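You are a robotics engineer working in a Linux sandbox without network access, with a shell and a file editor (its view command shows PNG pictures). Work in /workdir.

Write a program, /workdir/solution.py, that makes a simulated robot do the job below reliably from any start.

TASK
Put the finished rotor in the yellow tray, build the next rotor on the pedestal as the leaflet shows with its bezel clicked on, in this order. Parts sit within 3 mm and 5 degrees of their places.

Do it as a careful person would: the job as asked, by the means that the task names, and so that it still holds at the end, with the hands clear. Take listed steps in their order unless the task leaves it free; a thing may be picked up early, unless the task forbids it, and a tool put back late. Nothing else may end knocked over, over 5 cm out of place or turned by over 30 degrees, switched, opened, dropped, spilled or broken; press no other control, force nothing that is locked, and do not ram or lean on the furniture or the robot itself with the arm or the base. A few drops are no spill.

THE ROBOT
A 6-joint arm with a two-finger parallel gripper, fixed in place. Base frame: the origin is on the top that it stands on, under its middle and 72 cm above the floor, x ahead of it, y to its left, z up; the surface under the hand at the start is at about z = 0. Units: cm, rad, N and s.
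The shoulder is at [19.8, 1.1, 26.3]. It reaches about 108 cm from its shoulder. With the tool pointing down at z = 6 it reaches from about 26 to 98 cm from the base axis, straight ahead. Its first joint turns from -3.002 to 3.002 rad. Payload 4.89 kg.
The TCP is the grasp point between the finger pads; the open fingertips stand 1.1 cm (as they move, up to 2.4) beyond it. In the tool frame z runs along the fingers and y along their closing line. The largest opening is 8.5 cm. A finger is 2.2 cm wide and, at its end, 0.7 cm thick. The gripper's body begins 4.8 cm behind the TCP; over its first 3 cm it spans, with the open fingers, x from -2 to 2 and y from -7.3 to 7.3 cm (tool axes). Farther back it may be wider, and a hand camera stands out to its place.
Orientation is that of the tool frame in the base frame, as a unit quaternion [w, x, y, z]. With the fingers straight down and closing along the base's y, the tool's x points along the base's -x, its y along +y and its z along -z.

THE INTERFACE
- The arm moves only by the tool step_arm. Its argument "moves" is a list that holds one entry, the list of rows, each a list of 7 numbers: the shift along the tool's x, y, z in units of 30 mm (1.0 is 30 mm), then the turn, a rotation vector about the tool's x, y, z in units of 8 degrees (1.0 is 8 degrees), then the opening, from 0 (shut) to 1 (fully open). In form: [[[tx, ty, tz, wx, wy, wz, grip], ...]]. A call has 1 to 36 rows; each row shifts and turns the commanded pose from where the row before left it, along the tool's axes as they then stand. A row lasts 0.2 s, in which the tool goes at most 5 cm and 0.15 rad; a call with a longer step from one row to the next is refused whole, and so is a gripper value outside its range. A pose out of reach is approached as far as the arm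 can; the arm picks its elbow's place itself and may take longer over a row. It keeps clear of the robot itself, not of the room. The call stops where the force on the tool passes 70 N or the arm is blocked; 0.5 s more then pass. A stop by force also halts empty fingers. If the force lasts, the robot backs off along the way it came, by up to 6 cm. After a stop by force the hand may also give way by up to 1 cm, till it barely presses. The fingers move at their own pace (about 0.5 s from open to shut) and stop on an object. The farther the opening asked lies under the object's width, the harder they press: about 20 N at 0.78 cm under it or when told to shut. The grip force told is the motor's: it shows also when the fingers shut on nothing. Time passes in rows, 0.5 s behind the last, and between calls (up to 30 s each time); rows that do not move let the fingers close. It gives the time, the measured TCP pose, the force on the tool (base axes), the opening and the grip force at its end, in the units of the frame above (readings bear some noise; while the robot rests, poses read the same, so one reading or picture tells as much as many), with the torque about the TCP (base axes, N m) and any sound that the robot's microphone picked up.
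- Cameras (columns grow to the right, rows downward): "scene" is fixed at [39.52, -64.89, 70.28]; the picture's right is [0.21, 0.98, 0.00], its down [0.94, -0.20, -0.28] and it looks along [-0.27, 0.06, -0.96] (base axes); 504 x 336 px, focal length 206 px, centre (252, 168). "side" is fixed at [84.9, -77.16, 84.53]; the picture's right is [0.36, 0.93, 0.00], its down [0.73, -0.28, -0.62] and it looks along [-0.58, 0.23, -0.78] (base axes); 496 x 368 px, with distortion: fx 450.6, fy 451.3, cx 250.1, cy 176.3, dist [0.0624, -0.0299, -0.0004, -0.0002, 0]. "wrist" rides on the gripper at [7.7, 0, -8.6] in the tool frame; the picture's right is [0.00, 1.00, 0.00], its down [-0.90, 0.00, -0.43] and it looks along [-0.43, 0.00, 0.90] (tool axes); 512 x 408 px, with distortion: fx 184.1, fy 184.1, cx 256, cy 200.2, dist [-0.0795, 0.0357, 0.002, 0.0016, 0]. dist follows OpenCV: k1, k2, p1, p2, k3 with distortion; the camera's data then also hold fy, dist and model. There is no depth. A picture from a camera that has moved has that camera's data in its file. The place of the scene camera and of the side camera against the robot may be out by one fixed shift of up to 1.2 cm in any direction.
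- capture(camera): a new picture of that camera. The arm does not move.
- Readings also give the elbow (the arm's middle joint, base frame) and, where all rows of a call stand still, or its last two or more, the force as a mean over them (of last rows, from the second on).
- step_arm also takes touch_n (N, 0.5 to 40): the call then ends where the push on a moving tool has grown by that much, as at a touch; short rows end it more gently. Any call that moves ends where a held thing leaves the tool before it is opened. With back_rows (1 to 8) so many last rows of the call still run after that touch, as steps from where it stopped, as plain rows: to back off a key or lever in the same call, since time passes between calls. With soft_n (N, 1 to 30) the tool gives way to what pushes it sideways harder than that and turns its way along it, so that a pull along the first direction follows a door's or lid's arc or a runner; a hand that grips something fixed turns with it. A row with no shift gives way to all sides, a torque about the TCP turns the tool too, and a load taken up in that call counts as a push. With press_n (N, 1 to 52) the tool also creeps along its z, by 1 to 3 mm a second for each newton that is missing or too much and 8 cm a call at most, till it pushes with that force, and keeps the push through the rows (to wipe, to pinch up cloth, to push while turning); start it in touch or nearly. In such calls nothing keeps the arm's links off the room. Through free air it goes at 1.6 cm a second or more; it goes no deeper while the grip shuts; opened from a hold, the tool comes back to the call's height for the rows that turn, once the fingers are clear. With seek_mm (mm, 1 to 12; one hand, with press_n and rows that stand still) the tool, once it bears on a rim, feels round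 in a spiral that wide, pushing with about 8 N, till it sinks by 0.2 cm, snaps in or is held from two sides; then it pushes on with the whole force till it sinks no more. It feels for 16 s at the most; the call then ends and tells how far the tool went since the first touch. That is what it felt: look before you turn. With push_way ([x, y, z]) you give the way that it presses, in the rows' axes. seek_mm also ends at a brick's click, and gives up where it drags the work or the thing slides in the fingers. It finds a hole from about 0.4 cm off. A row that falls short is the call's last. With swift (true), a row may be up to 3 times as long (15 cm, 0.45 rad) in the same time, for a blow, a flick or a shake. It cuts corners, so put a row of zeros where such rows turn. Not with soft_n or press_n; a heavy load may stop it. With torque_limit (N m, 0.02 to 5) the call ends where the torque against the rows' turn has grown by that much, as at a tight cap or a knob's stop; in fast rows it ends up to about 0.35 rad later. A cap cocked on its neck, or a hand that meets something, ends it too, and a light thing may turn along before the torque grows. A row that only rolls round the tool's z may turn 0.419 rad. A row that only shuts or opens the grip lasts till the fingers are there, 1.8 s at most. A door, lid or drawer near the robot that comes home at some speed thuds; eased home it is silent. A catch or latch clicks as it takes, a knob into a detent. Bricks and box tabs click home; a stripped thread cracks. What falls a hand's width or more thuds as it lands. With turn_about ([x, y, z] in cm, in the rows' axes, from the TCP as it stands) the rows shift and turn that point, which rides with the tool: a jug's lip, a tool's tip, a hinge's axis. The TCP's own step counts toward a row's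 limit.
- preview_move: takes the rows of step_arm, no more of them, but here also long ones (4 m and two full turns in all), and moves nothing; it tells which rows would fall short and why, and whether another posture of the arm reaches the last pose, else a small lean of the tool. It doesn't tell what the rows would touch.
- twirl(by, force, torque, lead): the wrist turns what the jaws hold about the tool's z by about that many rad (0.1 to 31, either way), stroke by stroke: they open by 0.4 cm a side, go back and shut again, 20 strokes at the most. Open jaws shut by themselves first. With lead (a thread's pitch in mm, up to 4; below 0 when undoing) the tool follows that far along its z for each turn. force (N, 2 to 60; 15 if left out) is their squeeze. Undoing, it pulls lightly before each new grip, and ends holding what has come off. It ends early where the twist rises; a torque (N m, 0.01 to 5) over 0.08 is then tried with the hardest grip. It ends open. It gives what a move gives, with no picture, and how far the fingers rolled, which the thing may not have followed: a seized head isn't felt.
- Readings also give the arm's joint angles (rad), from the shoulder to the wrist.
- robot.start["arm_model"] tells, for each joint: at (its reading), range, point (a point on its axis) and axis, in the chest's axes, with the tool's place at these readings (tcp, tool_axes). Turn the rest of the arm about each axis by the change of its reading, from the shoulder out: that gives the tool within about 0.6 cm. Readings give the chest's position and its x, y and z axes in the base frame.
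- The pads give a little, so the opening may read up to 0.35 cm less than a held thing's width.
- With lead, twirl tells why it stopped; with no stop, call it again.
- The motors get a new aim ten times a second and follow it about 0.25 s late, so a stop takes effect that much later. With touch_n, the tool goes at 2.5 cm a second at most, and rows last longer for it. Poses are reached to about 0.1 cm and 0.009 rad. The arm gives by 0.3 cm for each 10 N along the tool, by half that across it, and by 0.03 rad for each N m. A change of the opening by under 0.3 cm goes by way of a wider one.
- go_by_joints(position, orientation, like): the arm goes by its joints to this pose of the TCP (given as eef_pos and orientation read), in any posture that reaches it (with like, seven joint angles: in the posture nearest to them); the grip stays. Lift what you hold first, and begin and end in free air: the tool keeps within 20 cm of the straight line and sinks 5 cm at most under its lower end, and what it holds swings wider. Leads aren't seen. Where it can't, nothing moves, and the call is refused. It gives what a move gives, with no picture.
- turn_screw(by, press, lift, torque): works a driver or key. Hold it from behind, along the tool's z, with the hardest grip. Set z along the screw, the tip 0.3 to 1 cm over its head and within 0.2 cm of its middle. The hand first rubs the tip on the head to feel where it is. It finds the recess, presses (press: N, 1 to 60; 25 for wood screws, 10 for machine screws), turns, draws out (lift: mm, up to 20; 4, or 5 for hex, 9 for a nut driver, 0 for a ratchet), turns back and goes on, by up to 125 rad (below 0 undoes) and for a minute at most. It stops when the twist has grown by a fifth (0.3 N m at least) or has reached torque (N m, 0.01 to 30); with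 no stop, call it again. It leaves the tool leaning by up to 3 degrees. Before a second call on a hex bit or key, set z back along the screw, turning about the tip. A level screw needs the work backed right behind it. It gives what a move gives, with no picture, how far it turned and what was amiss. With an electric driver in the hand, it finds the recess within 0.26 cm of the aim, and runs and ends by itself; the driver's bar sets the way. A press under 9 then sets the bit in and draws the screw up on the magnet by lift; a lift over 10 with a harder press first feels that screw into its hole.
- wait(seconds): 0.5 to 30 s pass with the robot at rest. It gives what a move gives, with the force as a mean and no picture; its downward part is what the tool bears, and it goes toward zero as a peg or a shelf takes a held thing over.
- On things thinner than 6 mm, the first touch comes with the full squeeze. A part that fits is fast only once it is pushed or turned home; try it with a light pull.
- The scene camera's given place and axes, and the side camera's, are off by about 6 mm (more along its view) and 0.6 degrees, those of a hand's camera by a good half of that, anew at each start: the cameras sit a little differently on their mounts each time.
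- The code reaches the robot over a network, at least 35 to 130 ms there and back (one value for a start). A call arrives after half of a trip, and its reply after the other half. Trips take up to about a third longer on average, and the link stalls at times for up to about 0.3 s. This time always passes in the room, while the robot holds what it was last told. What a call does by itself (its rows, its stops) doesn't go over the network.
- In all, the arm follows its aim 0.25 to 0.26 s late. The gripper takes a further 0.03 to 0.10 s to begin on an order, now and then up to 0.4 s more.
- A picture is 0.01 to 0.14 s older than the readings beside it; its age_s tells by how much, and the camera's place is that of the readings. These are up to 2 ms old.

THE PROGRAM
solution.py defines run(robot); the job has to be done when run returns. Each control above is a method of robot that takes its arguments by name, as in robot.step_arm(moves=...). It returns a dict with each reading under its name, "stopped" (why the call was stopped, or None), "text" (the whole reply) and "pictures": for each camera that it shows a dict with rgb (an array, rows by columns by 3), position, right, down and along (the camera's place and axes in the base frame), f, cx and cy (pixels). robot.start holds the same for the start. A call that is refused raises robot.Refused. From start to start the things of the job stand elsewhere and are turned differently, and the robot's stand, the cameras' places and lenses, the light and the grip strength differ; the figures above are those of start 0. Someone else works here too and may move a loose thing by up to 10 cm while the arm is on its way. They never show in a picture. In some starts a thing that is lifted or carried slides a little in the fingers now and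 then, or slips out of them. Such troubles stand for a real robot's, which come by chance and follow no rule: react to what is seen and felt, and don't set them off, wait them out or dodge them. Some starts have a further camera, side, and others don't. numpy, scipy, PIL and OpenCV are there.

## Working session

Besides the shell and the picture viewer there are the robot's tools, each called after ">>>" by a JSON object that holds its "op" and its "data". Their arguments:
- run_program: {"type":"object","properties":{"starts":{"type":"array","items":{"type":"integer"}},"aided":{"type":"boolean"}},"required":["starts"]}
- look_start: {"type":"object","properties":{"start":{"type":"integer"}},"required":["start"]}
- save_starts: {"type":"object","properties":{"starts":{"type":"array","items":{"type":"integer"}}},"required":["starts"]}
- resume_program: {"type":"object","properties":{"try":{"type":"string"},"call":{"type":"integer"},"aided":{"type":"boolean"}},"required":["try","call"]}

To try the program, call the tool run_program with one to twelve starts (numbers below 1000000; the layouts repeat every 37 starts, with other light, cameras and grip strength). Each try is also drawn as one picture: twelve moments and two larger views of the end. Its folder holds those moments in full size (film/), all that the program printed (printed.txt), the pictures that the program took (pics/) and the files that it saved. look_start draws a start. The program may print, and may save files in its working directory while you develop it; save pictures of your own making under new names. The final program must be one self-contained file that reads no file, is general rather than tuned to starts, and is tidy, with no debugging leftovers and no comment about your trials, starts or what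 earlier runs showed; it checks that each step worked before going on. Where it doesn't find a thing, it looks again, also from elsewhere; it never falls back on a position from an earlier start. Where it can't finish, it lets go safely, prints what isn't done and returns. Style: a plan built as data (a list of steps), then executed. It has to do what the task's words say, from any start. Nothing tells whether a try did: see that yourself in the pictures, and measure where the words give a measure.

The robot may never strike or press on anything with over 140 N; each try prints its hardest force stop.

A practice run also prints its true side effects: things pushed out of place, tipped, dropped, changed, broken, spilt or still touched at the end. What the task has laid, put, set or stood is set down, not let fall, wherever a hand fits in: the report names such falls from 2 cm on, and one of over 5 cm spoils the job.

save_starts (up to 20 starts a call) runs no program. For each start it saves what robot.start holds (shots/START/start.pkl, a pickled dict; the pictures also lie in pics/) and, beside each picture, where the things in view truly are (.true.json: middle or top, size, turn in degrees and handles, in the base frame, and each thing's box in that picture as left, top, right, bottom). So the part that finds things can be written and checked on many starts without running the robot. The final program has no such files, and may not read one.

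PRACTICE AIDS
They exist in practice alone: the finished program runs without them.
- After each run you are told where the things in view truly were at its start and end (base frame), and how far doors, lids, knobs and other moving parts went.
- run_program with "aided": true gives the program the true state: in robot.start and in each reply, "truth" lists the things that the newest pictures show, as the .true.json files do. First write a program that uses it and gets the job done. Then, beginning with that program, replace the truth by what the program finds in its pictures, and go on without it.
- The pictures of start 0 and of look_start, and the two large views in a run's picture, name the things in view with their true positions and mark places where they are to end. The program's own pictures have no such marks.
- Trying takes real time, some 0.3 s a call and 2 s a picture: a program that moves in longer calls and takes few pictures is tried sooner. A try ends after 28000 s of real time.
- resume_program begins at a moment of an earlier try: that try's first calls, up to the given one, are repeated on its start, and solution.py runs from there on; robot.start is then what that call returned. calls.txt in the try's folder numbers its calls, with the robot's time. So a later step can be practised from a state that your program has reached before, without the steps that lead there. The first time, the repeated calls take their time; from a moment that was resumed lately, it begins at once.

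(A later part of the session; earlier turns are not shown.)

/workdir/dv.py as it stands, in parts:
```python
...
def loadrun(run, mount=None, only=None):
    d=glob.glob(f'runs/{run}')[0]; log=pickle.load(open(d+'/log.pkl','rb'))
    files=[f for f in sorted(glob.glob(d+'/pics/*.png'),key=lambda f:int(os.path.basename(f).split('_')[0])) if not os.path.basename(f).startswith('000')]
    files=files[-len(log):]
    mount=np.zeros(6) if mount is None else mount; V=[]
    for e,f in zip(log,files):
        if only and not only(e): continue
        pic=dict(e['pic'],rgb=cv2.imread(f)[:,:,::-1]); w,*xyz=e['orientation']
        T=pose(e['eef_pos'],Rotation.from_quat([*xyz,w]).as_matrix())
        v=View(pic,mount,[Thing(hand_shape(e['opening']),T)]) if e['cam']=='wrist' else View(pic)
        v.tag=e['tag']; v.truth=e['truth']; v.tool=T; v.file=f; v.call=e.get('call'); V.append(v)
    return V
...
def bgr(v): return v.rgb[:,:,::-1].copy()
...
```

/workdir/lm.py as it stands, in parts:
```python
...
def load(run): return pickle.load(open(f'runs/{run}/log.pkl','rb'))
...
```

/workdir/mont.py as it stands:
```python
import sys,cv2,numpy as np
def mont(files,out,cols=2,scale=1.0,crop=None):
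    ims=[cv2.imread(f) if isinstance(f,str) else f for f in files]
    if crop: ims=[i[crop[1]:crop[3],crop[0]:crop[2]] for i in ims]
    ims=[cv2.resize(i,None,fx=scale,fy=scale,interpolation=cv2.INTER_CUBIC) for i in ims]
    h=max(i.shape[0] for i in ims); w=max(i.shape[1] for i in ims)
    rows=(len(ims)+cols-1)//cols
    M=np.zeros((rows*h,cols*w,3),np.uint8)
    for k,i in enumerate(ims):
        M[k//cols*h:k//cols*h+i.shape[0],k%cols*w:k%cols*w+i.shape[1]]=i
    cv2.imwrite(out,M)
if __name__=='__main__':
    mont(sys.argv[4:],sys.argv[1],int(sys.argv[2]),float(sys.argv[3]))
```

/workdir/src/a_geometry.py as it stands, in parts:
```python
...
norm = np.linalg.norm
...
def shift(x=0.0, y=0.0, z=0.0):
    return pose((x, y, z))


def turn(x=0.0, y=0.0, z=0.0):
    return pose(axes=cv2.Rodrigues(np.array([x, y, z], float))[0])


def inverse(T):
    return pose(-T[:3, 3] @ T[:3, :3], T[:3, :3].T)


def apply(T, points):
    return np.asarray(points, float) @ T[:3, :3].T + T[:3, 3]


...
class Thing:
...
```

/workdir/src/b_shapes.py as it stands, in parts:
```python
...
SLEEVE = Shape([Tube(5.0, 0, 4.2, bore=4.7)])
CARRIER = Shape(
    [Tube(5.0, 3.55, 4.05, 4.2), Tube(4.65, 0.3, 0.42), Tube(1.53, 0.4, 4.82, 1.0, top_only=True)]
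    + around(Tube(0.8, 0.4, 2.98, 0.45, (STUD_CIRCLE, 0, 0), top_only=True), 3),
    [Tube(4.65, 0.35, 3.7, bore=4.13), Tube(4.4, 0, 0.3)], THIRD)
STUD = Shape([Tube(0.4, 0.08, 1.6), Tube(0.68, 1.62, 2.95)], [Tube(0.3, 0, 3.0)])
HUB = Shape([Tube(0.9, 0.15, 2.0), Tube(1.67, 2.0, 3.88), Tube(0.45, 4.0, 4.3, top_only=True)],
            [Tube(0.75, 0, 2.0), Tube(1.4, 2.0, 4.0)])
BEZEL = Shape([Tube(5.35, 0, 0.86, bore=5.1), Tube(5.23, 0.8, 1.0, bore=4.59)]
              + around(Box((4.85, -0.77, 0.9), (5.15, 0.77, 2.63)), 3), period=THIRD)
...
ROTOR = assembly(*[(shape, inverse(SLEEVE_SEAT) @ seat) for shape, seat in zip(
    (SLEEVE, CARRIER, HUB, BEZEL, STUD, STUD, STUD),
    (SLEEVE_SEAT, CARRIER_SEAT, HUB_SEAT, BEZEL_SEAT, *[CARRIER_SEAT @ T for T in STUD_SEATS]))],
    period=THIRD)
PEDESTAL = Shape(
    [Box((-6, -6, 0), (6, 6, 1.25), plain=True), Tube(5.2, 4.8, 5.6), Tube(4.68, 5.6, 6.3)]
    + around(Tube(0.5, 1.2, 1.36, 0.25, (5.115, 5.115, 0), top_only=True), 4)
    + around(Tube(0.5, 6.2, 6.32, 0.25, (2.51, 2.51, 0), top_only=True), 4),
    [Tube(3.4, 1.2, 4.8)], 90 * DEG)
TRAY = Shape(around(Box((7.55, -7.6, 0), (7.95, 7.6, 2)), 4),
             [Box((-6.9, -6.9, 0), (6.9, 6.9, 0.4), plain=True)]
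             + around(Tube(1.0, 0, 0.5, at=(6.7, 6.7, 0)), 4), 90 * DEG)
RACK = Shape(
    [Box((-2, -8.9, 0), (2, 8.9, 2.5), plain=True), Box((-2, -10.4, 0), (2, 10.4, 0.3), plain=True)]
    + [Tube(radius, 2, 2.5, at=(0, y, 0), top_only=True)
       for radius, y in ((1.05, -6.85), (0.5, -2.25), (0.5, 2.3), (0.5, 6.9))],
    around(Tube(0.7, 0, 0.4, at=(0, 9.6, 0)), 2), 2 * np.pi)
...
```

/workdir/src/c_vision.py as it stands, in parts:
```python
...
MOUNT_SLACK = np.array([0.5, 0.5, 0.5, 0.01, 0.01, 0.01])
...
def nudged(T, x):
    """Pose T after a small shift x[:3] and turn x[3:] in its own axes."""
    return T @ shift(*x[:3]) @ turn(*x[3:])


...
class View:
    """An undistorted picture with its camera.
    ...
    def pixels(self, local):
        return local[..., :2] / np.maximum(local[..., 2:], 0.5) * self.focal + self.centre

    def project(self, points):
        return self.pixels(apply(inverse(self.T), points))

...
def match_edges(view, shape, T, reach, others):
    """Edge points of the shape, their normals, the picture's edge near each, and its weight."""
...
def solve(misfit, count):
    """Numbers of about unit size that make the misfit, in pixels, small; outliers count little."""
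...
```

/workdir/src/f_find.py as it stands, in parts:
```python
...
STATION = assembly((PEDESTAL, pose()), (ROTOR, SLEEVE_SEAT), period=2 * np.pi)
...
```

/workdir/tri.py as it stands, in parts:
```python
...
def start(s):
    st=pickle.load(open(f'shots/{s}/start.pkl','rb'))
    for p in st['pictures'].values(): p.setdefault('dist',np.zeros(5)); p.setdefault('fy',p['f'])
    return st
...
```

>>> {"op": "run_program", "data": {"starts": [5,9,12,0], "aided": true}}

```text
start 5: the program ran to its end; ended at 854 s after 483 calls; force stops 0; side effects: none; picture: runs/024_start5/film.png
truly, at the start (base frame, cm): finished rotor middle [54.0, -26.8, 9.5], turned -180.0 degrees; yellow tray top [74.1, -22.3, 0.4], turned 87.0 degrees; aluminium sleeve middle [52.1, -5.5, 2.1], turned -4.0 degrees; moulded carrier middle [34.7, -35.9, 2.4], turned 163.0 degrees; drive stud middle [63.0, -33.3, 1.5], turned -69.0 degrees; drive stud middle [52.9, -14.1, 1.5], turned -132.0 degrees; drive stud middle [43.9, -43.3, 1.5], turned -109.0 degrees; steel hub middle [57.6, -34.8, 2.2], turned -33.0 degrees; tabbed bezel middle [94.5, -32.7, 1.4], turned -176.0 degrees; leaflet middle [49.6, -58.5, 13.3], turned 178.0 degrees; filter bowl middle [12.0, -37.8, 4.7], turned 180.0 degrees; leaflet middle [-5.0, -58.2, 13.3], turned 180.0 degrees
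truly, at the end (base frame, cm): finished rotor middle [74.0, -22.3, 4.3], turned -124.0 degrees; yellow tray top [74.1, -22.3, 0.4], turned 87.0 degrees; aluminium sleeve middle [54.0, -26.7, 7.7], turned -27.0 degrees; moulded carrier middle [54.0, -26.7, 8.7], turned 179.0 degrees; drive stud middle [54.0, -29.6, 9.1], turned 111.0 degrees; drive stud middle [55.7, -29.7, 7.6], turned 130.0 degrees; drive stud middle [43.9, -43.3, 1.5], turned -109.0 degrees; steel hub middle [52.6, -37.5, 2.2], turned -35.0 degrees; tabbed bezel middle [94.5, -32.7, 1.4], turned -176.0 degrees; yellow tray middle [74.1, -22.3, 1.0], turned 87.0 degrees; leaflet middle [49.6, -58.5, 13.3], turned 178.0 degrees
first stud: it is not seen in its seat
first stud: it is not in the hand
second stud: it is no longer where it was
second stud: the hand cannot get at it
second stud: the hand cannot get at it
second stud: the hand cannot get at it
second stud: the hand cannot get at it
second stud: the hand cannot get at it
Stopped: the second stud could not be put in place. Not done: second stud, third stud, hub, bezel.
[483] end 853.7 pics 184 real 1078

start 9: the program ran to its end; ended at 637 s after 371 calls; force stops 0; side effects: none; picture: runs/024_start9/film.png
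truly, at the start (base frame, cm): finished rotor middle [54.0, -26.8, 9.5], turned -180.0 degrees; yellow tray top [68.4, -24.8, 0.4], turned 94.0 degrees; aluminium sleeve middle [44.1, -5.8, 2.1], turned -139.0 degrees; moulded carrier middle [34.8, -35.7, 2.4], turned 33.0 degrees; drive stud middle [87.5, -47.0, 1.5], turned 126.0 degrees; drive stud middle [82.7, -33.8, 1.5], turned 29.0 degrees; drive stud middle [46.9, -34.9, 1.5], turned 124.0 degrees; steel hub middle [84.8, -24.7, 2.2], turned 166.0 degrees; tabbed bezel middle [96.9, -30.6, 1.4], turned -101.0 degrees; yellow tray middle [68.4, -24.8, 1.0], turned 94.0 degrees
truly, at the end (base frame, cm): finished rotor middle [68.0, -25.0, 4.3], turned 153.0 degrees; yellow tray top [68.4, -24.8, 0.4], turned 94.0 degrees; aluminium sleeve middle [54.0, -26.8, 7.7], turned -134.0 degrees; moulded carrier middle [53.9, -26.7, 8.7], turned 56.0 degrees; drive stud middle [51.3, -24.4, 10.4], turned -159.0 degrees; drive stud middle [56.5, -25.5, 9.1], turned 90.0 degrees; drive stud middle [53.7, -29.6, 9.1], turned 102.0 degrees; steel hub middle [84.8, -24.7, 2.2], turned 166.0 degrees; tabbed bezel middle [96.9, -30.6, 1.4], turned -101.0 degrees; yellow tray middle [68.4, -24.8, 1.0], turned 94.0 degrees; leaflet middle [62.5, -55.2, 13.3], turned 180.0 degrees
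third stud: it is not seen in its seat
[325]    ! step_arm stopped in row 3: the held thing left the tool; the commanded pose is    [51.84, -25.75, 13.22] [-0.3, 0.5, 0.4] 0.0
third stud: it is not in the hand
third stud: the hand cannot get at it
third stud: the hand cannot get at it
third stud: the hand cannot get at it
third stud: the hand cannot get at it
Stopped: the third stud could not be put in place. Not done: third stud, hub, bezel.
[371] end 636.6 pics 122 real 801

start 12: the program ran to its end; ended at 984 s after 675 calls; force stops 0; side effects: none; picture: runs/024_start12/film.png
truly, at the start (base frame, cm): finished rotor middle [44.0, -26.8, 9.5], turned -180.0 degrees; yellow tray top [62.0, -21.4, 0.4], turned 54.0 degrees; aluminium sleeve middle [30.8, -41.3, 2.1], turned 91.0 degrees; moulded carrier middle [17.0, -45.6, 2.4], turned 44.0 degrees; drive stud middle [72.0, -36.4, 1.5], turned -89.0 degrees; drive stud middle [65.4, -38.1, 1.5], turned 77.0 degrees; drive stud middle [73.1, -45.7, 1.5], turned -25.0 degrees; steel hub middle [43.2, -42.2, 2.2], turned 175.0 degrees; tabbed bezel middle [82.6, -27.7, 1.4], turned -156.0 degrees; yellow tray middle [62.0, -21.4, 1.0], turned 54.0 degrees
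truly, at the end (base frame, cm): finished rotor middle [62.1, -21.7, 4.3], turned -158.0 degrees; yellow tray top [62.0, -21.4, 0.4], turned 54.0 degrees; aluminium sleeve middle [44.0, -26.8, 7.7], turned 114.0 degrees; moulded carrier middle [44.1, -26.8, 8.7], turned 57.0 degrees; drive stud middle [44.0, -29.7, 9.1], turned -134.0 degrees; drive stud middle [41.7, -25.2, 9.1], turned -44.0 degrees; drive stud middle [46.7, -25.4, 9.1], turned -136.0 degrees; steel hub middle [44.1, -26.8, 11.3], turned -167.0 degrees; tabbed bezel middle [44.1, -26.8, 11.0], turned -180.0 degrees; yellow tray middle [62.0, -21.4, 1.0], turned 54.0 degrees; leaflet middle [48.0, -58.2, 13.3], turned 180.0 degrees
third stud: it is not seen in its seat
hub: it is no longer where it was
hub: it does not go in
hub: it does not go in
[675] end 984.2 pics 173 real 1380

start 0: the program ran to its end; ended at 674 s after 423 calls; force stops 0; side effects: none; picture: runs/024_start0/film.png
truly, at the start (base frame, cm): finished rotor middle [19.2, -50.1, 9.5], turned 135.0 degrees; yellow tray top [35.1, -57.0, 0.4], turned 82.0 degrees; aluminium sleeve middle [23.6, -28.2, 2.1], turned 30.0 degrees; moulded carrier middle [-5.9, -38.7, 2.4], turned -13.0 degrees; drive stud middle [53.9, -70.9, 1.5], turned -165.0 degrees; drive stud middle [28.1, -42.7, 1.5], turned -168.0 degrees; drive stud middle [17.1, -72.1, 1.5], turned 94.0 degrees; steel hub middle [8.8, -58.2, 2.2], turned 95.0 degrees; tabbed bezel middle [36.7, -87.7, 1.4], turned -56.0 degrees; yellow tray middle [35.1, -57.0, 1.0], turned 82.0 degrees
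truly, at the end (base frame, cm): finished rotor middle [35.2, -57.0, 4.3], turned 112.0 degrees; yellow tray top [35.1, -57.0, 0.4], turned 82.0 degrees; aluminium sleeve middle [19.2, -50.1, 7.7], turned 91.0 degrees; moulded carrier middle [19.3, -50.1, 8.7], turned 15.0 degrees; drive stud middle [22.1, -50.8, 9.1], turned -112.0 degrees; drive stud middle [17.2, -52.1, 9.1], turned 123.0 degrees; drive stud middle [18.5, -47.3, 9.1], turned -18.0 degrees; steel hub middle [19.3, -50.1, 11.3], turned 108.0 degrees; tabbed bezel middle [19.3, -50.1, 11.0], turned -105.0 degrees; yellow tray middle [35.1, -57.0, 1.0], turned 82.0 degrees; leaflet middle [-0.9, -75.1, 13.3], turned 136.0 degrees
[374]    ! step_arm stopped in row 7: the held thing left the tool; the commanded pose is    [38.34, -83.06, 22.59] [0.3, -0.8, 0.4] 0.0
bezel: it is not in the hand
[423] end 673.5 pics 123 real 837
```

```bash
cd /workdir; grep -v "as much\|the push" runs/024_start5/dev.txt | cut -c1-190 | head -120
```

```text
[25] station at [ 54.05 -26.72   9.5 ] err [0.05 0.08 0.  ] tilt 0.0/0 dyaw 0.1 mount [ 0.32 -0.41 -0.61 -0.74  0.22 -0.09] rack [14.12 14.99] leaf [22.28 -4.21] tray [-4.52 20.05]
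[25] plan finished rotor cost 0.0 tilt 0/0 short 0 t 1 inhand [0.   0.   3.86]
[28]   there finished rotor [0.33 0.03] at [ 54.05 -26.72   9.5 ] err [0.05 0.08 0.  ] tilt 0.0/0 dyaw 0.1
[33]   load G 0.26 o3.41 at [ 54.08 -26.67   9.5 ] err [0.08 0.13 0.  ] tilt 0.2/0 dyaw 0.3 inhand [-0.01  0.11  3.82]
[36]   load C 0.27 o3.41 at [ 54.19 -26.72  14.14] err [-0.01  0.08  0.04] tilt 0.7/0 dyaw 0.1 inhand [-0.    0.1   3.77]
[38]   load C 0.25 o3.41 at [ 74.16 -22.16  10.23] err [0.06 0.04 0.03] tilt 0.2/0 dyaw 0.6 inhand [-0.05  0.09  3.77]
[43]   inserted depth 0.07
[53] SEAT finished rotor 0.47 off [-0.1  -0.01  0.02] tilt 0.1 yaw 119.8 at [ 74.09 -22.17   4.3 ] err [0.09 0.13 0.  ] tilt 0.0/0 dyaw 0.6
[86]     rec 0.48 t 0 at [ 94.54 -32.59   1.31] err [ 0.04  0.11 -0.08] tilt 0.0/0 dyaw 0.2
[86] find bezel at [ 94.54 -32.59   1.31] err [ 0.04  0.11 -0.08] tilt 0.0/0 dyaw 0.2
[95]     rec 0.52 t 0 at [52.18 -5.39  2.1 ] err [0.08 0.11 0.  ] tilt 0.0/0 dyaw 0.0
[95] find sleeve at [52.18 -5.39  2.1 ] err [0.08 0.11 0.  ] tilt 0.0/0 dyaw 0.0
[104]     rec 0.64 t 0 at [ 34.72 -35.85   2.41] err [0.02 0.05 0.01] tilt 0.0/0 dyaw -0.5
[104] find carrier at [ 34.72 -35.85   2.41] err [0.02 0.05 0.01] tilt 0.0/0 dyaw -0.5
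[113]     rec 0.12 t 3 at [ 57.33 -32.99   4.36] err [4.73 4.51 2.16] tilt 98.6/0 dyaw 0.0
[121]     rec 0.10 t 3 at [ 43.99 -44.93   3.11] err [-8.61 -7.43  0.91] tilt 59.4/0 dyaw 0.0
[129]     rec 0.08 t 4 at [ 52.11 -12.37   4.75] err [-0.49 25.13  2.55] tilt 141.6/0 dyaw 0.0
[137]     rec 0.08 t 4 at [ 62.97 -34.89   2.85] err [10.37  2.61  0.65] tilt 59.5/0 dyaw 0.0
[145]     rec 0.13 t 3 at [ 54.01 -32.23   3.89] err [1.41 5.27 1.69] tilt 82.1/0 dyaw 0.0
[153]     rec 0.10 t 4 at [ 58.4  -35.24   3.05] err [5.8  2.26 0.85] tilt 40.5/0 dyaw 0.0
[162]     rec 0.10 t 3 at [ 52.16 -32.01   2.15] err [-0.44  5.49 -0.05] tilt 0.0/0 dyaw 0.0
[171]     rec 0.12 t 3 at [51.98 -7.71  4.58] err [-0.62 29.79  2.38] tilt 60.5/0 dyaw 0.0
[203]     rec 0.57 t 0 at [ 52.66 -37.37   2.15] err [ 0.06  0.13 -0.05] tilt 0.0/0 dyaw 0.0
[203] find hub at [ 52.66 -37.37   2.15] err [ 0.06  0.13 -0.05] tilt 0.0/0 dyaw 0.0
[204]     rec 0.38 t 0 at [ 53.   -14.11   1.5 ] err [ 0.1  -0.01  0.  ] tilt 0.0/0 dyaw 0.0
[204] find first stud at [ 53.   -14.11   1.5 ] err [ 0.1  -0.01  0.  ] tilt 0.0/0 dyaw 0.0
[205]     rec 0.40 t 0 at [ 63.09 -33.19   1.5 ] err [0.09 0.11 0.  ] tilt 0.0/0 dyaw 0.0
[205] find second stud at [ 63.09 -33.19   1.5 ] err [0.09 0.11 0.  ] tilt 0.0/0 dyaw 0.0
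[206]     rec 0.33 t 0 at [ 43.96 -43.29   1.5 ] err [0.06 0.01 0.  ] tilt 0.0/0 dyaw 0.0
[206] find third stud at [ 43.96 -43.29   1.5 ] err [0.06 0.01 0.  ] tilt 0.0/0 dyaw 0.0
[206] plan sleeve cost 0.0 tilt 0/0 short 0 t 0 inhand [0.   4.8  2.49]
[209]   there sleeve [0.36 0.03] at [52.18 -5.39  2.1 ] err [0.08 0.11 0.  ] tilt 0.0/0 dyaw 0.0
[214]   load G 0.18 o0.42 at [52.32 -5.37  1.86] err [ 0.12  0.03 -0.24] tilt 0.7/0 dyaw 0.0 inhand [-0.1   4.88  2.6 ]
[217]   load C 0.28 o0.42 at [52.17 -5.2   6.89] err [-0.03  0.1   0.09] tilt 0.5/0 dyaw 0.0 inhand [0.01 4.9  2.25]
[219]   load C 0.25 o0.42 at [ 53.99 -26.78  11.45] err [-0.01  0.12  0.15] tilt 0.2/0 dyaw 0.0 inhand [0.06 4.88 2.25]
[222]   inserted depth 0.09
[232] SEAT sleeve 0.53 off [ 0.03  0.08 -0.02] tilt 0.5 yaw 119.2 at [ 54.05 -26.72   7.7 ] err [-0.05  0.08 -0.  ] tilt 0.0/0 dyaw 0.0
[232] plan carrier cost 0.0 tilt 0/0 short 0 t 0 inhand [0.   0.   3.42]
[235]   there carrier [0.45 0.05] at [ 34.72 -35.85   2.41] err [0.02 0.05 0.01] tilt 0.0/0 dyaw -0.5
[242]   load G 0.37 o3.01 at [ 34.78 -35.81   2.43] err [0.08 0.09 0.03] tilt 0.4/0 dyaw -0.4 inhand [0.04 0.08 3.39]
[245]   load C 0.39 o3.01 at [ 34.78 -35.76   6.9 ] err [0.08 0.14 0.  ] tilt 0.4/1 dyaw -0.3 inhand [0.02 0.08 3.43]
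[247]   load C 0.34 o3.01 at [ 54.11 -26.53  14.87] err [0.01 0.17 0.07] tilt 0.7/0 dyaw 0.5 inhand [0.03 0.12 3.73]
[253]   load C 0.32 o3.01 at [ 54.03 -26.77  13.61] err [0.03 0.13 0.01] tilt 1.3/2 dyaw -0.1 inhand [-0.04  0.08  3.76]
[257]   inserted depth -0.01
[267] SEAT carrier 0.61 off [ 0.01  0.09 -0.05] tilt 0.1 yaw 120.0 at [ 54.05 -26.72   8.71] err [-0.05  0.08  0.01] tilt 0.0/0 dyaw 0.1
[267] plan first stud cost 2.2 tilt 0/0 short 0.8 t 2 inhand [0.   0.   3.31]
[270]   there first stud [0.22 0.07] at [ 53.   -14.11   1.5 ] err [ 0.1  -0.01  0.  ] tilt 0.0/0 dyaw 0.0
[277]   load G 0.14 o1.35 at [ 53.04 -14.09   1.48] err [ 0.04  0.01 -0.02] tilt 1.2/1 dyaw 0.0 inhand [-0.06  0.08  3.31]
[280]   load C 0.11 o1.35 at [ 53.23 -14.1    5.86] err [ 0.23 -0.   -0.24] tilt 0.7/1 dyaw 0.0 inhand [-0.22  0.12  3.49]
[282]   load C 0.18 o1.35 at [ 54.06 -30.23  14.24] err [ 0.06 -0.83  0.34] tilt 25.3/1 dyaw 0.0 inhand [-0.84  0.04  2.93]
[288]   load C 0.33 o1.35 at [ 54.05 -29.67  11.89] err [ 0.05 -0.77 -0.31] tilt 14.3/14 dyaw 0.0 inhand [-1.06  0.01  3.25]
[293]   load C 0.36 o1.35 at [ 54.11 -29.12  11.74] err [ 0.11 -0.22 -0.46] tilt 5.7/14 dyaw 0.0 inhand [-1.2   0.03  3.9 ]
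[301]   inserted depth 0.02
[311] check_seat TROUBLE it is not seen in its seat
[311] plan first stud cost 3.0 tilt 18/20 short 0.4 t 1 inhand [-0.69  0.    3.49]
[314]   there first stud [0.22 0.14] at [ 54.1  -29.53   9.59] err [-1.7   0.17  1.99] tilt 3.2/72 dyaw 0.0
[318] measure_load TROUBLE it is not in the hand
[338]     rec 0.12 t 2 at [ 55.47 -37.78   1.89] err [-7.53 -4.48  0.39] tilt 51.4/0 dyaw 0.0
[346]     rec 0.13 t 2 at [ 52.81 -33.55   3.97] err [-2.99 -3.85 -3.63] tilt 13.5/72 dyaw 0.0
[354]     rec 0.16 t 2 at [ 62.21 -42.06   3.96] err [-0.79 -8.76  2.46] tilt 33.9/0 dyaw 0.0
[362]     rec 0.18 t 2 at [ 53.16 -37.46   1.67] err [9.26 5.84 0.17] tilt 132.1/0 dyaw 0.0
[370]     rec 0.41 t 0 at [ 63.09 -33.22   1.5 ] err [0.09 0.08 0.  ] tilt 0.0/0 dyaw 0.0
[370] find first stud at [ 63.09 -33.22   1.5 ] err [0.09 0.08 0.  ] tilt 0.0/0 dyaw 0.0
[370] plan first stud cost 2.3 tilt 10/10 short 0.8 t 2 inhand [-0.46  0.    3.3 ]
[373]   there first stud [0.35 0.05] at [ 63.09 -33.22   1.5 ] err [0.09 0.08 0.  ] tilt 0.0/0 dyaw 0.0
[383]   load G 0.16 o1.4 at [ 63.11 -33.2    1.51] err [0.11 0.   0.01] tilt 0.7/1 dyaw 0.0 inhand [-0.44  0.03  3.3 ]
[386]   load C 0.24 o1.4 at [ 63.14 -33.82   6.43] err [ 0.04 -0.52  0.53] tilt 25.3/0 dyaw 0.0 inhand [-0.93  0.01  2.79]
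[388]   load C 0.12 o1.4 at [ 54.05 -30.23  13.93] err [ 0.05 -0.03  0.43] tilt 23.8/25 dyaw 0.0 inhand [-0.26 -0.01  3.01]
[393]   inserted depth 0.22
[403] SEAT first stud 0.64 off [-0.   -0.02 -0.  ] tilt 1.7 yaw 0.1 at [ 54.05 -29.59   9.1 ] err [0.05 0.01 0.  ] tilt 0.0/0 dyaw 0.0
[403] plan second stud cost 2.2 tilt 0/0 short 0.8 t 2 inhand [0.   0.   3.31]
[406]   there second stud [0.   0.13] at [ 63.09 -33.19   1.5 ] err [ 7.39 -3.49 -6.1 ] tilt 0.0/72 dyaw 0.0
[426]     rec 0.15 t 3 at [ 71.32 -29.44   1.49] err [15.62  0.26 -6.11] tilt 62.4/72 dyaw 0.0
[434]     rec 0.05 t 2 at [ 53.45 -36.85   1.01] err [-2.25 -7.15 -6.59] tilt 22.9/72 dyaw 0.0
[442]     rec 0.16 t 2 at [ 78.24 -31.4    2.12] err [22.54 -1.7  -5.48] tilt 53.2/72 dyaw 0.0
[450]     rec 0.26 t 2 at [ 48.89 -32.04   1.5 ] err [-6.81 -2.34 -6.1 ] tilt 160.4/72 dyaw 0.0
[458]     rec 0.24 t 3 at [ 59.32 -31.86   1.5 ] err [ 3.62 -2.16 -6.1 ] tilt 166.2/72 dyaw 0.0
[466]     rec 0.10 t 2 at [ 76.1  -43.21   1.95] err [ 20.4  -13.51  -5.65] tilt 35.2/72 dyaw 0.0
[474]     rec 0.15 t 3 at [ 71.69 -28.5    2.8 ] err [15.99  1.2  -4.8 ] tilt 39.3/72 dyaw 0.0
[482]     rec 0.14 t 2 at [ 67.64 -30.7    2.05] err [11.94 -1.   -5.55] tilt 49.4/72 dyaw 0.0
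[482] find second stud at [ 48.89 -32.04   1.5 ] err [-6.81 -2.34 -6.1 ] tilt 160.4/72 dyaw 0.0
[483] end 853.7 pics 184 real 1078
```

```bash
cd /workdir; python3 - <<'EOF'
s=open('dv.py').read()
s=s.replace("v.call=e.get('call');","v.call=e.get('call'); v.e=e;")
s=s.replace("v=View(pic,mount,[","v=View(pic,log[-1].get('mount',mount) if own else mount,[").replace("    mount=np.zeros(6) if mount is None","    own=mount is None; mount=np.zeros(6) if mount is None")
open('dv.py','w').write(s)
EOF
cat > t18.py <<'EOF'
exec(open('dv.py').read())
ims=[]
for run in sys.argv[1:]:
    V=loadrun(run,only=lambda e:e['tag'].startswith('measure_load') and 'stud' in e['tag'] or (e['tag'].startswith('measure_load') and e['load'] is not None and e['opening']>1.2 and e['opening']<1.5))
    for v in V[:12]:
        c=v.project(apply(v.tool,(0,0,2.6)))
        im=cv2.resize(cv2.getRectSubPix(bgr(v),(70,70),(float(c[0]),float(c[1]))),None,fx=3,fy=3,interpolation=cv2.INTER_CUBIC); im=(255*(im/255.)**0.6).astype(np.uint8)
        cv2.putText(im,str(v.call),(3,15),0,0.5,(0,255,255)); ims.append(im)
while len(ims)%6: ims.append(ims[0]*0)
cv2.imwrite('tmp/a.png',np.vstack([np.hstack(ims[i:i+6]) for i in range(0,len(ims),6)]))
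EOF
python3 t18.py 024_start5 024_start9; grep -v "as much\|the push" runs/024_start9/dev.txt | cut -c1-170 | grep -A60 "plan first" | head -42
```

```text
[204] plan first stud cost 2.2 tilt 0/0 short 0.8 t 2 inhand [0.   0.   3.31]
[207]   there first stud [0.31 0.02] at [ 46.86 -34.94   1.5 ] err [-0.04 -0.04  0.  ] tilt 0.0/0 dyaw 0.0
[213]   load G 0.14 o1.4 at [ 46.88 -35.01   1.49] err [-0.02 -0.11 -0.01] tilt 0.3/2 dyaw 0.0 inhand [-0.06  0.    3.28]
[216]   load C 0.20 o1.4 at [ 46.9  -35.04   5.88] err [-0.   -0.14 -0.22] tilt 0.5/2 dyaw 0.0 inhand [-0.14  0.03  3.45]
[218]   load C 0.16 o1.4 at [ 53.76 -29.7   13.73] err [-0.04 -0.1  -0.17] tilt 1.1/1 dyaw 0.0 inhand [-0.12 -0.03  3.42]
[221]   inserted depth -0.02
[231] SEAT first stud 0.62 off [ 0.03 -0.27  0.05] tilt 5.4 yaw 0.3 at [ 53.77 -29.7    9.1 ] err [-0.03 -0.1   0.  ] tilt 0.0/0 dyaw 0.0
[231] plan second stud cost 2.2 tilt 0/0 short 0.8 t 2 inhand [0.   0.   3.31]
[234]   there second stud [0.27 0.06] at [ 82.65 -33.84   1.5 ] err [-0.05 -0.04  0.  ] tilt 0.0/0 dyaw 0.0
[238]   load G 0.21 o1.38 at [ 82.77 -33.86   1.44] err [ 0.07 -0.06 -0.06] tilt 0.9/2 dyaw 0.0 inhand [-0.14  0.    3.35]
[241]   load C 0.21 o1.38 at [ 82.84 -33.93   5.68] err [ 0.14 -0.13 -0.32] tilt 1.2/2 dyaw 0.0 inhand [-0.26 -0.03  3.58]
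[243]   load C 0.11 o1.38 at [ 56.46 -25.37  13.67] err [ 0.16  0.03 -0.33] tilt 3.4/2 dyaw 0.0 inhand [-0.24  0.03  3.56]
[249]   load C 0.11 o1.38 at [ 55.99 -25.76  12.47] err [-0.31 -0.16 -0.03] tilt 14.5/2 dyaw 0.0 inhand [ 0.28 -0.01  3.31]
[255]   load C 0.20 o1.38 at [ 56.84 -25.19  12.28] err [ 0.14  0.01 -0.12] tilt 13.8/17 dyaw 0.0 inhand [-0.14  0.02  3.38]
[259]   inserted depth -0.08
[269] SEAT second stud 0.59 off [-0.11  0.01  0.03] tilt 4.6 yaw -0.5 at [ 56.5  -25.55   9.1 ] err [-0.2   0.05  0.  ] tilt 0.0/0 dyaw 0.0
[269] plan third stud cost 2.4 tilt 10/10 short 0.8 t 1 inhand [-0.46  0.    3.3 ]
[272]   there third stud [0.24 0.01] at [ 87.46 -47.11   1.5 ] err [-0.04 -0.11  0.  ] tilt 0.0/0 dyaw 0.0
[277]   load G 0.14 o1.36 at [ 87.44 -47.08   1.5 ] err [-0.06  0.02  0.  ] tilt 1.4/2 dyaw 0.0 inhand [-0.51 -0.04  3.31]
[280]   load C 0.14 o1.36 at [ 87.38 -47.08   5.94] err [-0.12 -0.08 -0.16] tilt 2.5/2 dyaw 0.0 inhand [-0.52  0.01  3.38]
[282]   load C 0.23 o1.36 at [ 52.06 -25.52  13.63] err [ 0.66 -0.42 -0.17] tilt 22.8/2 dyaw 0.0 inhand [-1.23  0.    3.31]
[288]   load C 0.23 o1.36 at [ 51.31 -25.14  11.79] err [ 0.61 -0.34 -1.01] tilt 1.4/28 dyaw 0.0 inhand [-1.46  0.01  3.77]
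[294]   load C 0.17 o1.36 at [ 51.53 -25.31  12.27] err [ 0.73 -0.41 -1.13] tilt 0.9/33 dyaw 0.0 inhand [-1.54 -0.03  3.76]
[302]   load C 0.12 o1.36 at [ 51.67 -25.22  11.81] err [ 0.77 -0.52 -1.69] tilt 0.1/37 dyaw 0.0 inhand [-1.86 -0.05  4.16]
[307]   inserted depth 0.03
[317] check_seat TROUBLE it is not seen in its seat
[317] plan third stud cost 5.2 tilt 22/20 short 0.4 t 2 inhand [-0.99  0.    3.49]
[320]   there third stud [0.28 0.03] at [ 51.56 -25.61   8.88] err [ 0.66 -0.61 -1.52] tilt 2.1/114 dyaw 0.0
[324]   load G 0.06 o1.19 at [ 51.97 -25.92   9.06] err [ 1.17 -0.82 -1.34] tilt 2.5/115 dyaw 0.0 inhand [-1.38 -0.04  3.29]
[325]    ! step_arm stopped in row 3: the held thing left the tool; the commanded pose is    [51.84, -25.75, 13.22] [-0.3, 0.5, 0.4] 0.0
[326] measure_load TROUBLE it is not in the hand
[346]     rec 0.26 t 2 at [ 48.73 -32.12   1.69] err [-4.97 -2.52 -7.41] tilt 166.0/0 dyaw 0.0
[354]     rec 0.16 t 2 at [ 51.5  -32.04   1.5 ] err [-2.2  -2.44 -7.6 ] tilt 0.0/0 dyaw 0.0
[362]     rec 0.14 t 3 at [ 62.66 -32.27   1.31] err [ 8.96 -2.67 -7.79] tilt 37.9/0 dyaw 0.0
[370]     rec 0.48 t 2 at [ 66.63 -28.06   3.88] err [10.13 -2.56 -5.22] tilt 17.8/0 dyaw 0.0
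[370] find third stud at [ 66.63 -28.06   3.88] err [10.13 -2.56 -5.22] tilt 17.8/0 dyaw 0.0
[371] end 636.6 pics 122 real 801
```

View /workdir/tmp/a.png

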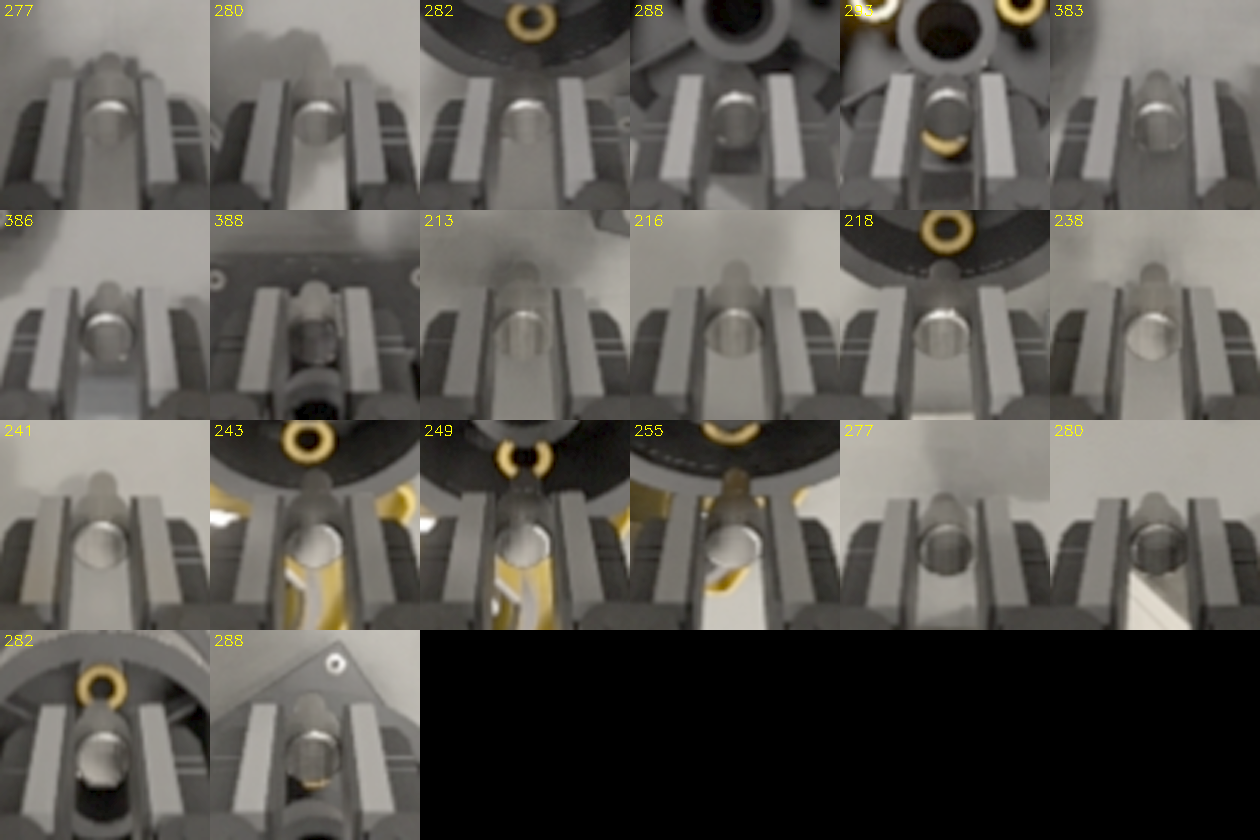

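```bash
cd /workdir; cat > inhand.py <<'EOF'
import sys,pickle,glob,numpy as np
from scipy.spatial.transform import Rotation
np.set_printoptions(suppress=True,precision=2,linewidth=200)
for run in sys.argv[1:]:
  for d in sorted(glob.glob('runs/'+run)):
    log=pickle.load(open(d+'/log.pkl','rb')); out=[]; last=None
    for e in log:
        if e['load'] is None or not e['truth']: last=None; continue
        w,*xyz=e['orientation']; R=Rotation.from_quat([*xyz,w]).as_matrix(); p=np.array(e['eef_pos'])
        est=p+R@e['load'][:3,3]
        key={3:('rotor','hub','carrier'),0:('sleeve','bezel'),1:('stud',)}.get(round(e['opening']),())
        tt=[t for t in e['truth'] if 'centre' in t and any(k in t['name'] for k in key)]
        if not tt: continue
        t=min(tt,key=lambda t:np.linalg.norm(t['centre']-est-[0,0,2])); c=(t['centre']-p)@R
        if np.linalg.norm(c)>9: continue
        if last is None: out.append(f"\n  {t['name'].split()[-1]} p{np.degrees(np.arccos(-R[2,2])):.0f} {c} T{t['tilt']}")
        elif np.linalg.norm(c-last[0])>0.17 or abs(t['tilt']-last[1])>1: out.append(f"[{e['call']}] d{(c-last[0])@R.T} T{t['tilt']}")
        last=c,t['tilt']
    print(d,*out)
EOF
python3 inhand.py '024*'; for s in 0 9 12; do grep -E "station|find |SEAT" runs/024_start$s/dev.txt | sed 's/at \[[^]]*\]//' | cut -c1-150; done
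```

```text
runs/024_start0 
  rotor p0 [ 0.12 -0.04  3.79] T0 
  sleeve p0 [ 0.05 -4.79  2.47] T0 
  carrier p40 [-0.99  0.    3.24] T0 [187] d[ 0.04 -0.01 -0.28] T1 
  stud p0 [0.08 0.06 3.44] T1 
  stud p0 [ 0.07 -0.01  3.38] T1 [256] d[-0.05 -0.01  0.06] T4 [262] d[-0.03  0.05 -0.07] T1 [268] d[-0.01  0.04  0.03] T3 
  stud p10 [-0.77  0.05  3.3 ] T1 
  hub p0 [0.04 0.01 2.49] T0 [343] d[0.02 0.11 0.05] T3 
  bezel p0 [ 0.03 -4.97  2.36] T0 
  bezel p0 [ 0.01 -4.95  2.36] T0 [406] d[ 0.03  0.03 -0.46] T1
runs/024_start12 
  rotor p0 [-0.05  0.01  3.95] T0 
  sleeve p0 [ 0.03 -4.78  2.41] T0 
  carrier p0 [-0.08 -0.02  3.43] T0 
  stud p0 [-0.03  0.04  3.25] T1 
  stud p10 [-0.54  0.    3.29] T2 
  stud p20 [-0.73 -0.02  3.52] T3 [281] d[ 0.04 -0.12 -0.04] T13 [302] d[-0.04  0.1   0.03] T17 [310] d[-0.02  0.05  0.03] T21 [320] d[-0.09  0.01  0.02] T23 
  stud p20 [-0.32 -0.04  2.5 ] T45 [346] d[-0.03 -0.09 -0.01] T25 
  hub p0 [-0.03 -0.01  2.47] T0 [408] d[ 0.02 -0.05 -0.09] T24 [419] d[-0.    0.    0.01] T26 [432] d[-0.08  0.07 -0.04] T24 
  hub p0 [-0.1  -0.03  2.49] T0 [523] d[-0.02 -0.02  0.02] T3 [549] d[ 0.02  0.01 -0.02] T3 
  hub p0 [-0.14 -0.    2.5 ] T0 [627] d[ 0.1  -0.05  0.09] T3 
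  bezel p0 [-0.13 -4.94  2.37] T0
runs/024_start5 
  rotor p0 [-0.04 -0.04  3.82] T0 
  sleeve p0 [-0.    4.8   2.36] T0 
  carrier p1 [-0.03 -0.02  3.42] T0 [247] d[ 0.05  0.02 -0.37] T0 [253] d[-0.02 -0.04  0.03] T2 
  stud p0 [-0.03  0.04  3.29] T1 [288] d[ 0.   -0.17 -0.12] T14 [293] d[-0.01 -0.15 -0.03] T21 
  stud p10 [-0.45 -0.08  3.31] T1 [388] d[-0.07  0.05  0.03] T25
runs/024_start9 
  rotor p0 [-0.05  0.05  3.91] T0 
  sleeve p0 [ 0.03 -4.76  2.53] T0 
  carrier p0 [-0.01 -0.05  3.46] T0 [185] d[-0.06  0.05 -0.3 ] T0 
  stud p0 [0.04 0.05 3.27] T2 
  stud p1 [-0.04  0.02  3.28] T2 [255] d[-0.08  0.06  0.06] T17 
  stud p10 [-0.45 -0.02  3.32] T2 [288] d[-0.1   0.06  0.04] T28 [294] d[-0.06 -0.03  0.09] T33 [302] d[-0.02  0.11  0.04] T37 
  stud p22 [ 0.44 -0.03  2.58] T115
[25] station  err [ 0.03 -0.01 -0.  ] tilt 0.0/0 dyaw 0.1 mount [-0.36 -0.52 -0.88 -0.37  0.25  0.11] rack [14.19 14.96] leaf [22.62  3.1 ] tray [-6.2
[53] SEAT finished rotor 0.48 off [ 0.01 -0.14  0.  ] tilt 0.2 yaw 120.4  err [-0.11 -0.09  0.  ] tilt 0.0/0 dyaw -0.4
[86] find bezel  err [-0.02 -0.02 -0.08] tilt 0.0/0 dyaw -0.1
[95] find sleeve  err [ 0.05 -0.05  0.  ] tilt 0.0/0 dyaw 0.0
[104] find carrier  err [ 0.04 -0.09  0.01] tilt 0.0/0 dyaw -0.2
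[113] find hub  err [ 0.03 -0.06 -0.05] tilt 0.0/0 dyaw 0.0
[122] find first stud  err [-0.02 -0.07  0.  ] tilt 0.0/0 dyaw 0.0
[131] find second stud  err [ 0.04 -0.06  0.  ] tilt 0.0/0 dyaw 0.0
[140] find third stud  err [ 0.03 -0.08  0.  ] tilt 0.0/0 dyaw 0.0
[172] SEAT sleeve 0.60 off [0.   0.06 0.01] tilt 0.2 yaw 38.8  err [-0.07 -0.01 -0.  ] tilt 0.0/0 dyaw 0.0
[205] SEAT carrier 0.63 off [ 0.01 -0.01 -0.  ] tilt 0.1 yaw 0.6  err [ 0.03 -0.01  0.01] tilt 0.0/0 dyaw -0.3
[242] SEAT first stud 0.63 off [0.1  0.01 0.03] tilt 4.5 yaw 0.5  err [ 0.03 -0.16 -0.  ] tilt 0.0/0 dyaw 0.0
[280] SEAT second stud 0.64 off [0.14 0.16 0.01] tilt 3.1 yaw -0.5  err [ 0.01 -0.12 -0.  ] tilt 0.0/0 dyaw 0.0
[315] SEAT third stud 0.61 off [0.19 0.1  0.03] tilt 2.6 yaw -0.2  err [ 0.05 -0.15 -0.  ] tilt 0.0/0 dyaw 0.0
[362] SEAT hub 0.39 off [ 0.02 -0.04 -0.02] tilt 2.3 yaw 0.5  err [-0.07  0.09 -0.05] tilt 0.0/0 dyaw 0.0
[394] find bezel  err [-0.05 -0.07 -0.08] tilt 0.0/0 dyaw -0.3
[422] SEAT bezel 0.49 off [-0.05 -0.01  0.01] tilt 0.6 yaw 119.4  err [-0.07 -0.01 -0.04] tilt 0.0/0 dyaw -0.5
[25] station  err [-0.06 -0.04  0.  ] tilt 0.0/0 dyaw 0.1 mount [-0.03  0.21  0.42  0.16  0.86 -0.1 ] rack [14.21 14.91] leaf [19.07  8.51] tray [-1.8
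[51] SEAT finished rotor 0.47 off [ 0.04 -0.03 -0.01] tilt 0.4 yaw 119.7  err [-0.09 -0.03  0.  ] tilt 0.0/0 dyaw 0.7
[84] find bezel  err [-0.03 -0.   -0.08] tilt 0.0/0 dyaw 0.5
[93] find sleeve  err [-0.07 -0.02  0.  ] tilt 0.0/0 dyaw 0.0
[102] find carrier  err [-0.04 -0.07  0.01] tilt 0.0/0 dyaw 0.6
[111] find hub  err [-0.04 -0.06 -0.05] tilt 0.0/0 dyaw 0.0
[120] find first stud  err [-0.04 -0.04  0.  ] tilt 0.0/0 dyaw 0.0
[129] find second stud  err [-0.05 -0.04  0.  ] tilt 0.0/0 dyaw 0.0
[138] find third stud  err [-0.04 -0.11  0.  ] tilt 0.0/0 dyaw 0.0
[167] SEAT sleeve 0.57 off [-0.01  0.08 -0.02] tilt 0.5 yaw 131.6  err [-0.16 -0.04 -0.  ] tilt 0.0/0 dyaw 0.0
[204] SEAT carrier 0.61 off [ 0.06  0.09 -0.03] tilt 0.2 yaw 116.7  err [-0.16 -0.04  0.01] tilt 0.0/0 dyaw -0.3
[231] SEAT first stud 0.62 off [ 0.03 -0.27  0.05] tilt 5.4 yaw 0.3  err [-0.03 -0.1   0.  ] tilt 0.0/0 dyaw 0.0
[269] SEAT second stud 0.59 off [-0.11  0.01  0.03] tilt 4.6 yaw -0.5  err [-0.2   0.05  0.  ] tilt 0.0/0 dyaw 0.0
[370] find third stud  err [10.13 -2.56 -5.22] tilt 17.8/0 dyaw 0.0
[25] station  err [-0.09  0.03  0.  ] tilt 0.0/0 dyaw 0.0 mount [-0.07  0.18 -0.3  -0.1   0.48  0.7 ] rack [14.15 14.99] leaf [22.02  3.9 ] tray [-5.1
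[55] SEAT finished rotor 0.47 off [ 0.03 -0.12  0.03] tilt 0.3 yaw 119.7  err [-0.16  0.05  0.  ] tilt 0.0/0 dyaw 0.2
[89] find bezel  err [-0.12  0.03 -0.08] tilt 0.0/0 dyaw -0.3
[98] find sleeve  err [-0.03 -0.    0.  ] tilt 0.0/0 dyaw 0.0
[107] find carrier  err [-0.07  0.07  0.01] tilt 0.0/0 dyaw 0.5
[116] find hub  err [-0.1   0.05 -0.05] tilt 0.0/0 dyaw 0.0
[125] find first stud  err [-0.07 -0.05  0.  ] tilt 0.0/0 dyaw 0.0
[134] find second stud  err [-0.05 -0.02  0.  ] tilt 0.0/0 dyaw 0.0
[143] find third stud  err [-0.09 -0.02  0.  ] tilt 0.0/0 dyaw 0.0
[172] SEAT sleeve 0.60 off [-0.    0.06  0.02] tilt 0.1 yaw 57.6  err [-0.09  0.03 -0.  ] tilt 0.0/0 dyaw 0.0
[202] SEAT carrier 0.60 off [ 0.07 -0.02  0.01] tilt 0.2 yaw 120.3  err [-0.09  0.13  0.01] tilt 0.0/0 dyaw 0.3
[236] SEAT first stud 0.56 off [-0.1  -0.12  0.06] tilt 3.2 yaw -0.5  err [-0.08  0.06  0.  ] tilt 0.0/0 dyaw 0.0
[265] SEAT second stud 0.61 off [-0.06 -0.26  0.07] tilt 6.2 yaw 0.4  err [-0.12 -0.03  0.  ] tilt 0.0/0 dyaw 0.0
[365] SEAT third stud 0.55 off [ 0.14 -0.15  0.05] tilt 1.6 yaw 0.1  err [-0.09 -0.15  0.  ] tilt 0.0/0 dyaw 0.0
[388] find hub  err [-0.1   0.03 -0.05] tilt 0.0/0 dyaw 0.0
[507] find hub  err [-0.07  0.06 -0.05] tilt 0.0/0 dyaw 0.0
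[614] find hub  err [-0.1   0.07 -0.05] tilt 0.0/0 dyaw 0.0
[647] SEAT hub 0.39 off [ 0.08 -0.02 -0.04] tilt 1.5 yaw -0.9  err [-0.09  0.23 -0.05] tilt 0.0/0 dyaw 0.0
[674] SEAT bezel 0.47 off [-0.08 -0.04  0.01] tilt 0.3 yaw 119.8  err [-0.19  0.03 -0.04] tilt 0.0/0 dyaw -0.2
```

```bash
cd /workdir; cat > t19.py <<'EOF'
exec(open('dv.py').read())
from scipy.optimize import least_squares
SH={'sleeve':SLEEVE,'carrier':CARRIER,'bezel':BEZEL,'hub':HUB,'first stud':STUD,'second stud':STUD,'third stud':STUD}
def groups(run):
    V=loadrun(run,only=lambda e:e['cam']=='wrist' and e['tag'].startswith('find') and e['call']<150)
    log=pickle.load(open(glob.glob('runs/'+run)[0]+'/log.pkl','rb'))
    th=[e for e in log if e['tag']=='still_there sleeve'][0]['things']
    G=[(STATION,th['pedestal'],[v for v in V if v.tag.startswith('find_station')],[])]
    oth=[Thing(PEDESTAL,th['pedestal']),Thing(RACK,th['rack']),Thing(ROTOR,th['finished rotor']),Thing(TRAY,th['tray'])]
    for n,sh in SH.items():
        vs=[v for v in V if v.tag.startswith('find ') and norm(v.T[:3,3]-th[n][:3,3])<36 and np.all(abs(v.project(th[n][:3,3])-v.centre)<(200,150))]
        G.append((sh,th[n],vs,oth))
    return V,G
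def bundle(G,mount,free_offset=False,use=None):
    Ts=[g[1] for g in G]
    for reach in (1.3,0.9,0.7):
        M=[[match_edges(v,g[0],T,reach,g[3]) for v in g[2]] for g,T in zip(G,Ts)]
        def res(x):
            cam=mount+x[:6]*MOUNT_SLACK; o=[]
            for k,(g,T,m) in enumerate(zip(G,Ts,M)):
                T=T@shift(*x[6+3*k:8+3*k])@turn(z=0.1*x[8+3*k])
                for v,(P,n,u,w) in zip(g[2],m):
                    if len(P): o.append(((v.pixels(apply(inverse(nudged(v.given,cam))@T,P))-u)*n).sum(1)*np.sqrt(w))
            return np.concatenate(o)
        x=solve(res,6+3*len(G)); mount+=x[:6]*MOUNT_SLACK
        Ts=[T@shift(*x[6+3*k:8+3*k])@turn(z=0.1*x[8+3*k]) for k,T in enumerate(Ts)]
    return Ts,np.mean(abs(res(x)))
if __name__=='__main__':
  for run in sys.argv[1:]:
    V,G=groups(run); mount=V[0].mount; m0=mount.copy()
    st=pickle.load(open(f"shots/{run.split('start')[1]}/start.pkl",'rb'))
    Ts,r=bundle(G,mount)
    tt=[t for v in V for t in v.truth if 'centre' in t]
    E=[min((T[:2,3]-t['centre'][:2] for t in tt),key=norm) for T in Ts]
    print(run,'chest',st['chest position'],'mount',m0*[1,1,1,100,100,100],mount*[1,1,1,100,100,100],'res',round(r,3),'mean err',np.mean(E,0),np.std(E,0),[len(g[2]) for g in G])
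EOF
python3 t19.py 024_start0 024_start9 024_start12 024_start5; cat runs/024_start5/pics/$(ls runs/024_start5/pics | grep wrist.json | head -3 | tail -1) 2>/dev/null | head -c 600
```

```text
024_start0 chest [0.01, -0.01, 26.28] mount [-0.358 -0.524 -0.881 -0.371  0.25   0.113] [-0.349 -0.531 -0.87  -0.393  0.194  0.133] res 0.275 mean err [ 0.021 -0.054] [0.026 0.026] [11, 8, 6, 9, 11, 9, 8, 9]
024_start9 chest [0.0, 0.0, 26.3] mount [-0.029  0.209  0.423  0.158  0.86  -0.099] [-0.007  0.213  0.441  0.136  0.699  0.048] res 0.597 mean err [-0.043 -0.052] [0.017 0.031] [11, 6, 10, 14, 13, 11, 14, 13]
024_start12 chest [-0.01, 0.01, 26.3] mount [-0.073  0.185 -0.303 -0.101  0.479  0.703] [-0.07   0.152 -0.258 -0.2    0.412  0.834] res 0.275 mean err [-0.078  0.013] [0.03  0.032] [11, 13, 7, 15, 11, 18, 15, 16]
024_start5 chest [-0.01, 0.02, 26.3] mount [ 0.323 -0.413 -0.607 -0.736  0.221 -0.088] [ 0.316 -0.374 -0.588 -0.643  0.191 -0.06 ] res 1.11 mean err [0.065 0.064] [0.034 0.043] [11, 10, 12, 6, 23, 13, 23, 17]
{"position": [40.01, -22.31, 42.47], "right": [0.2942, 0.9557, 0.0017], "down": [0.8436, -0.2605, 0.4695], "along": [0.4491, -0.1368, -0.883], "f": 184.1, "cx": 256.0, "cy": 200.2, "fy": 184.1, "dist": [-0.0795, 0.0357, 0.002, 0.0016, 0], "model": "radial", "age_s": 0.091}
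```

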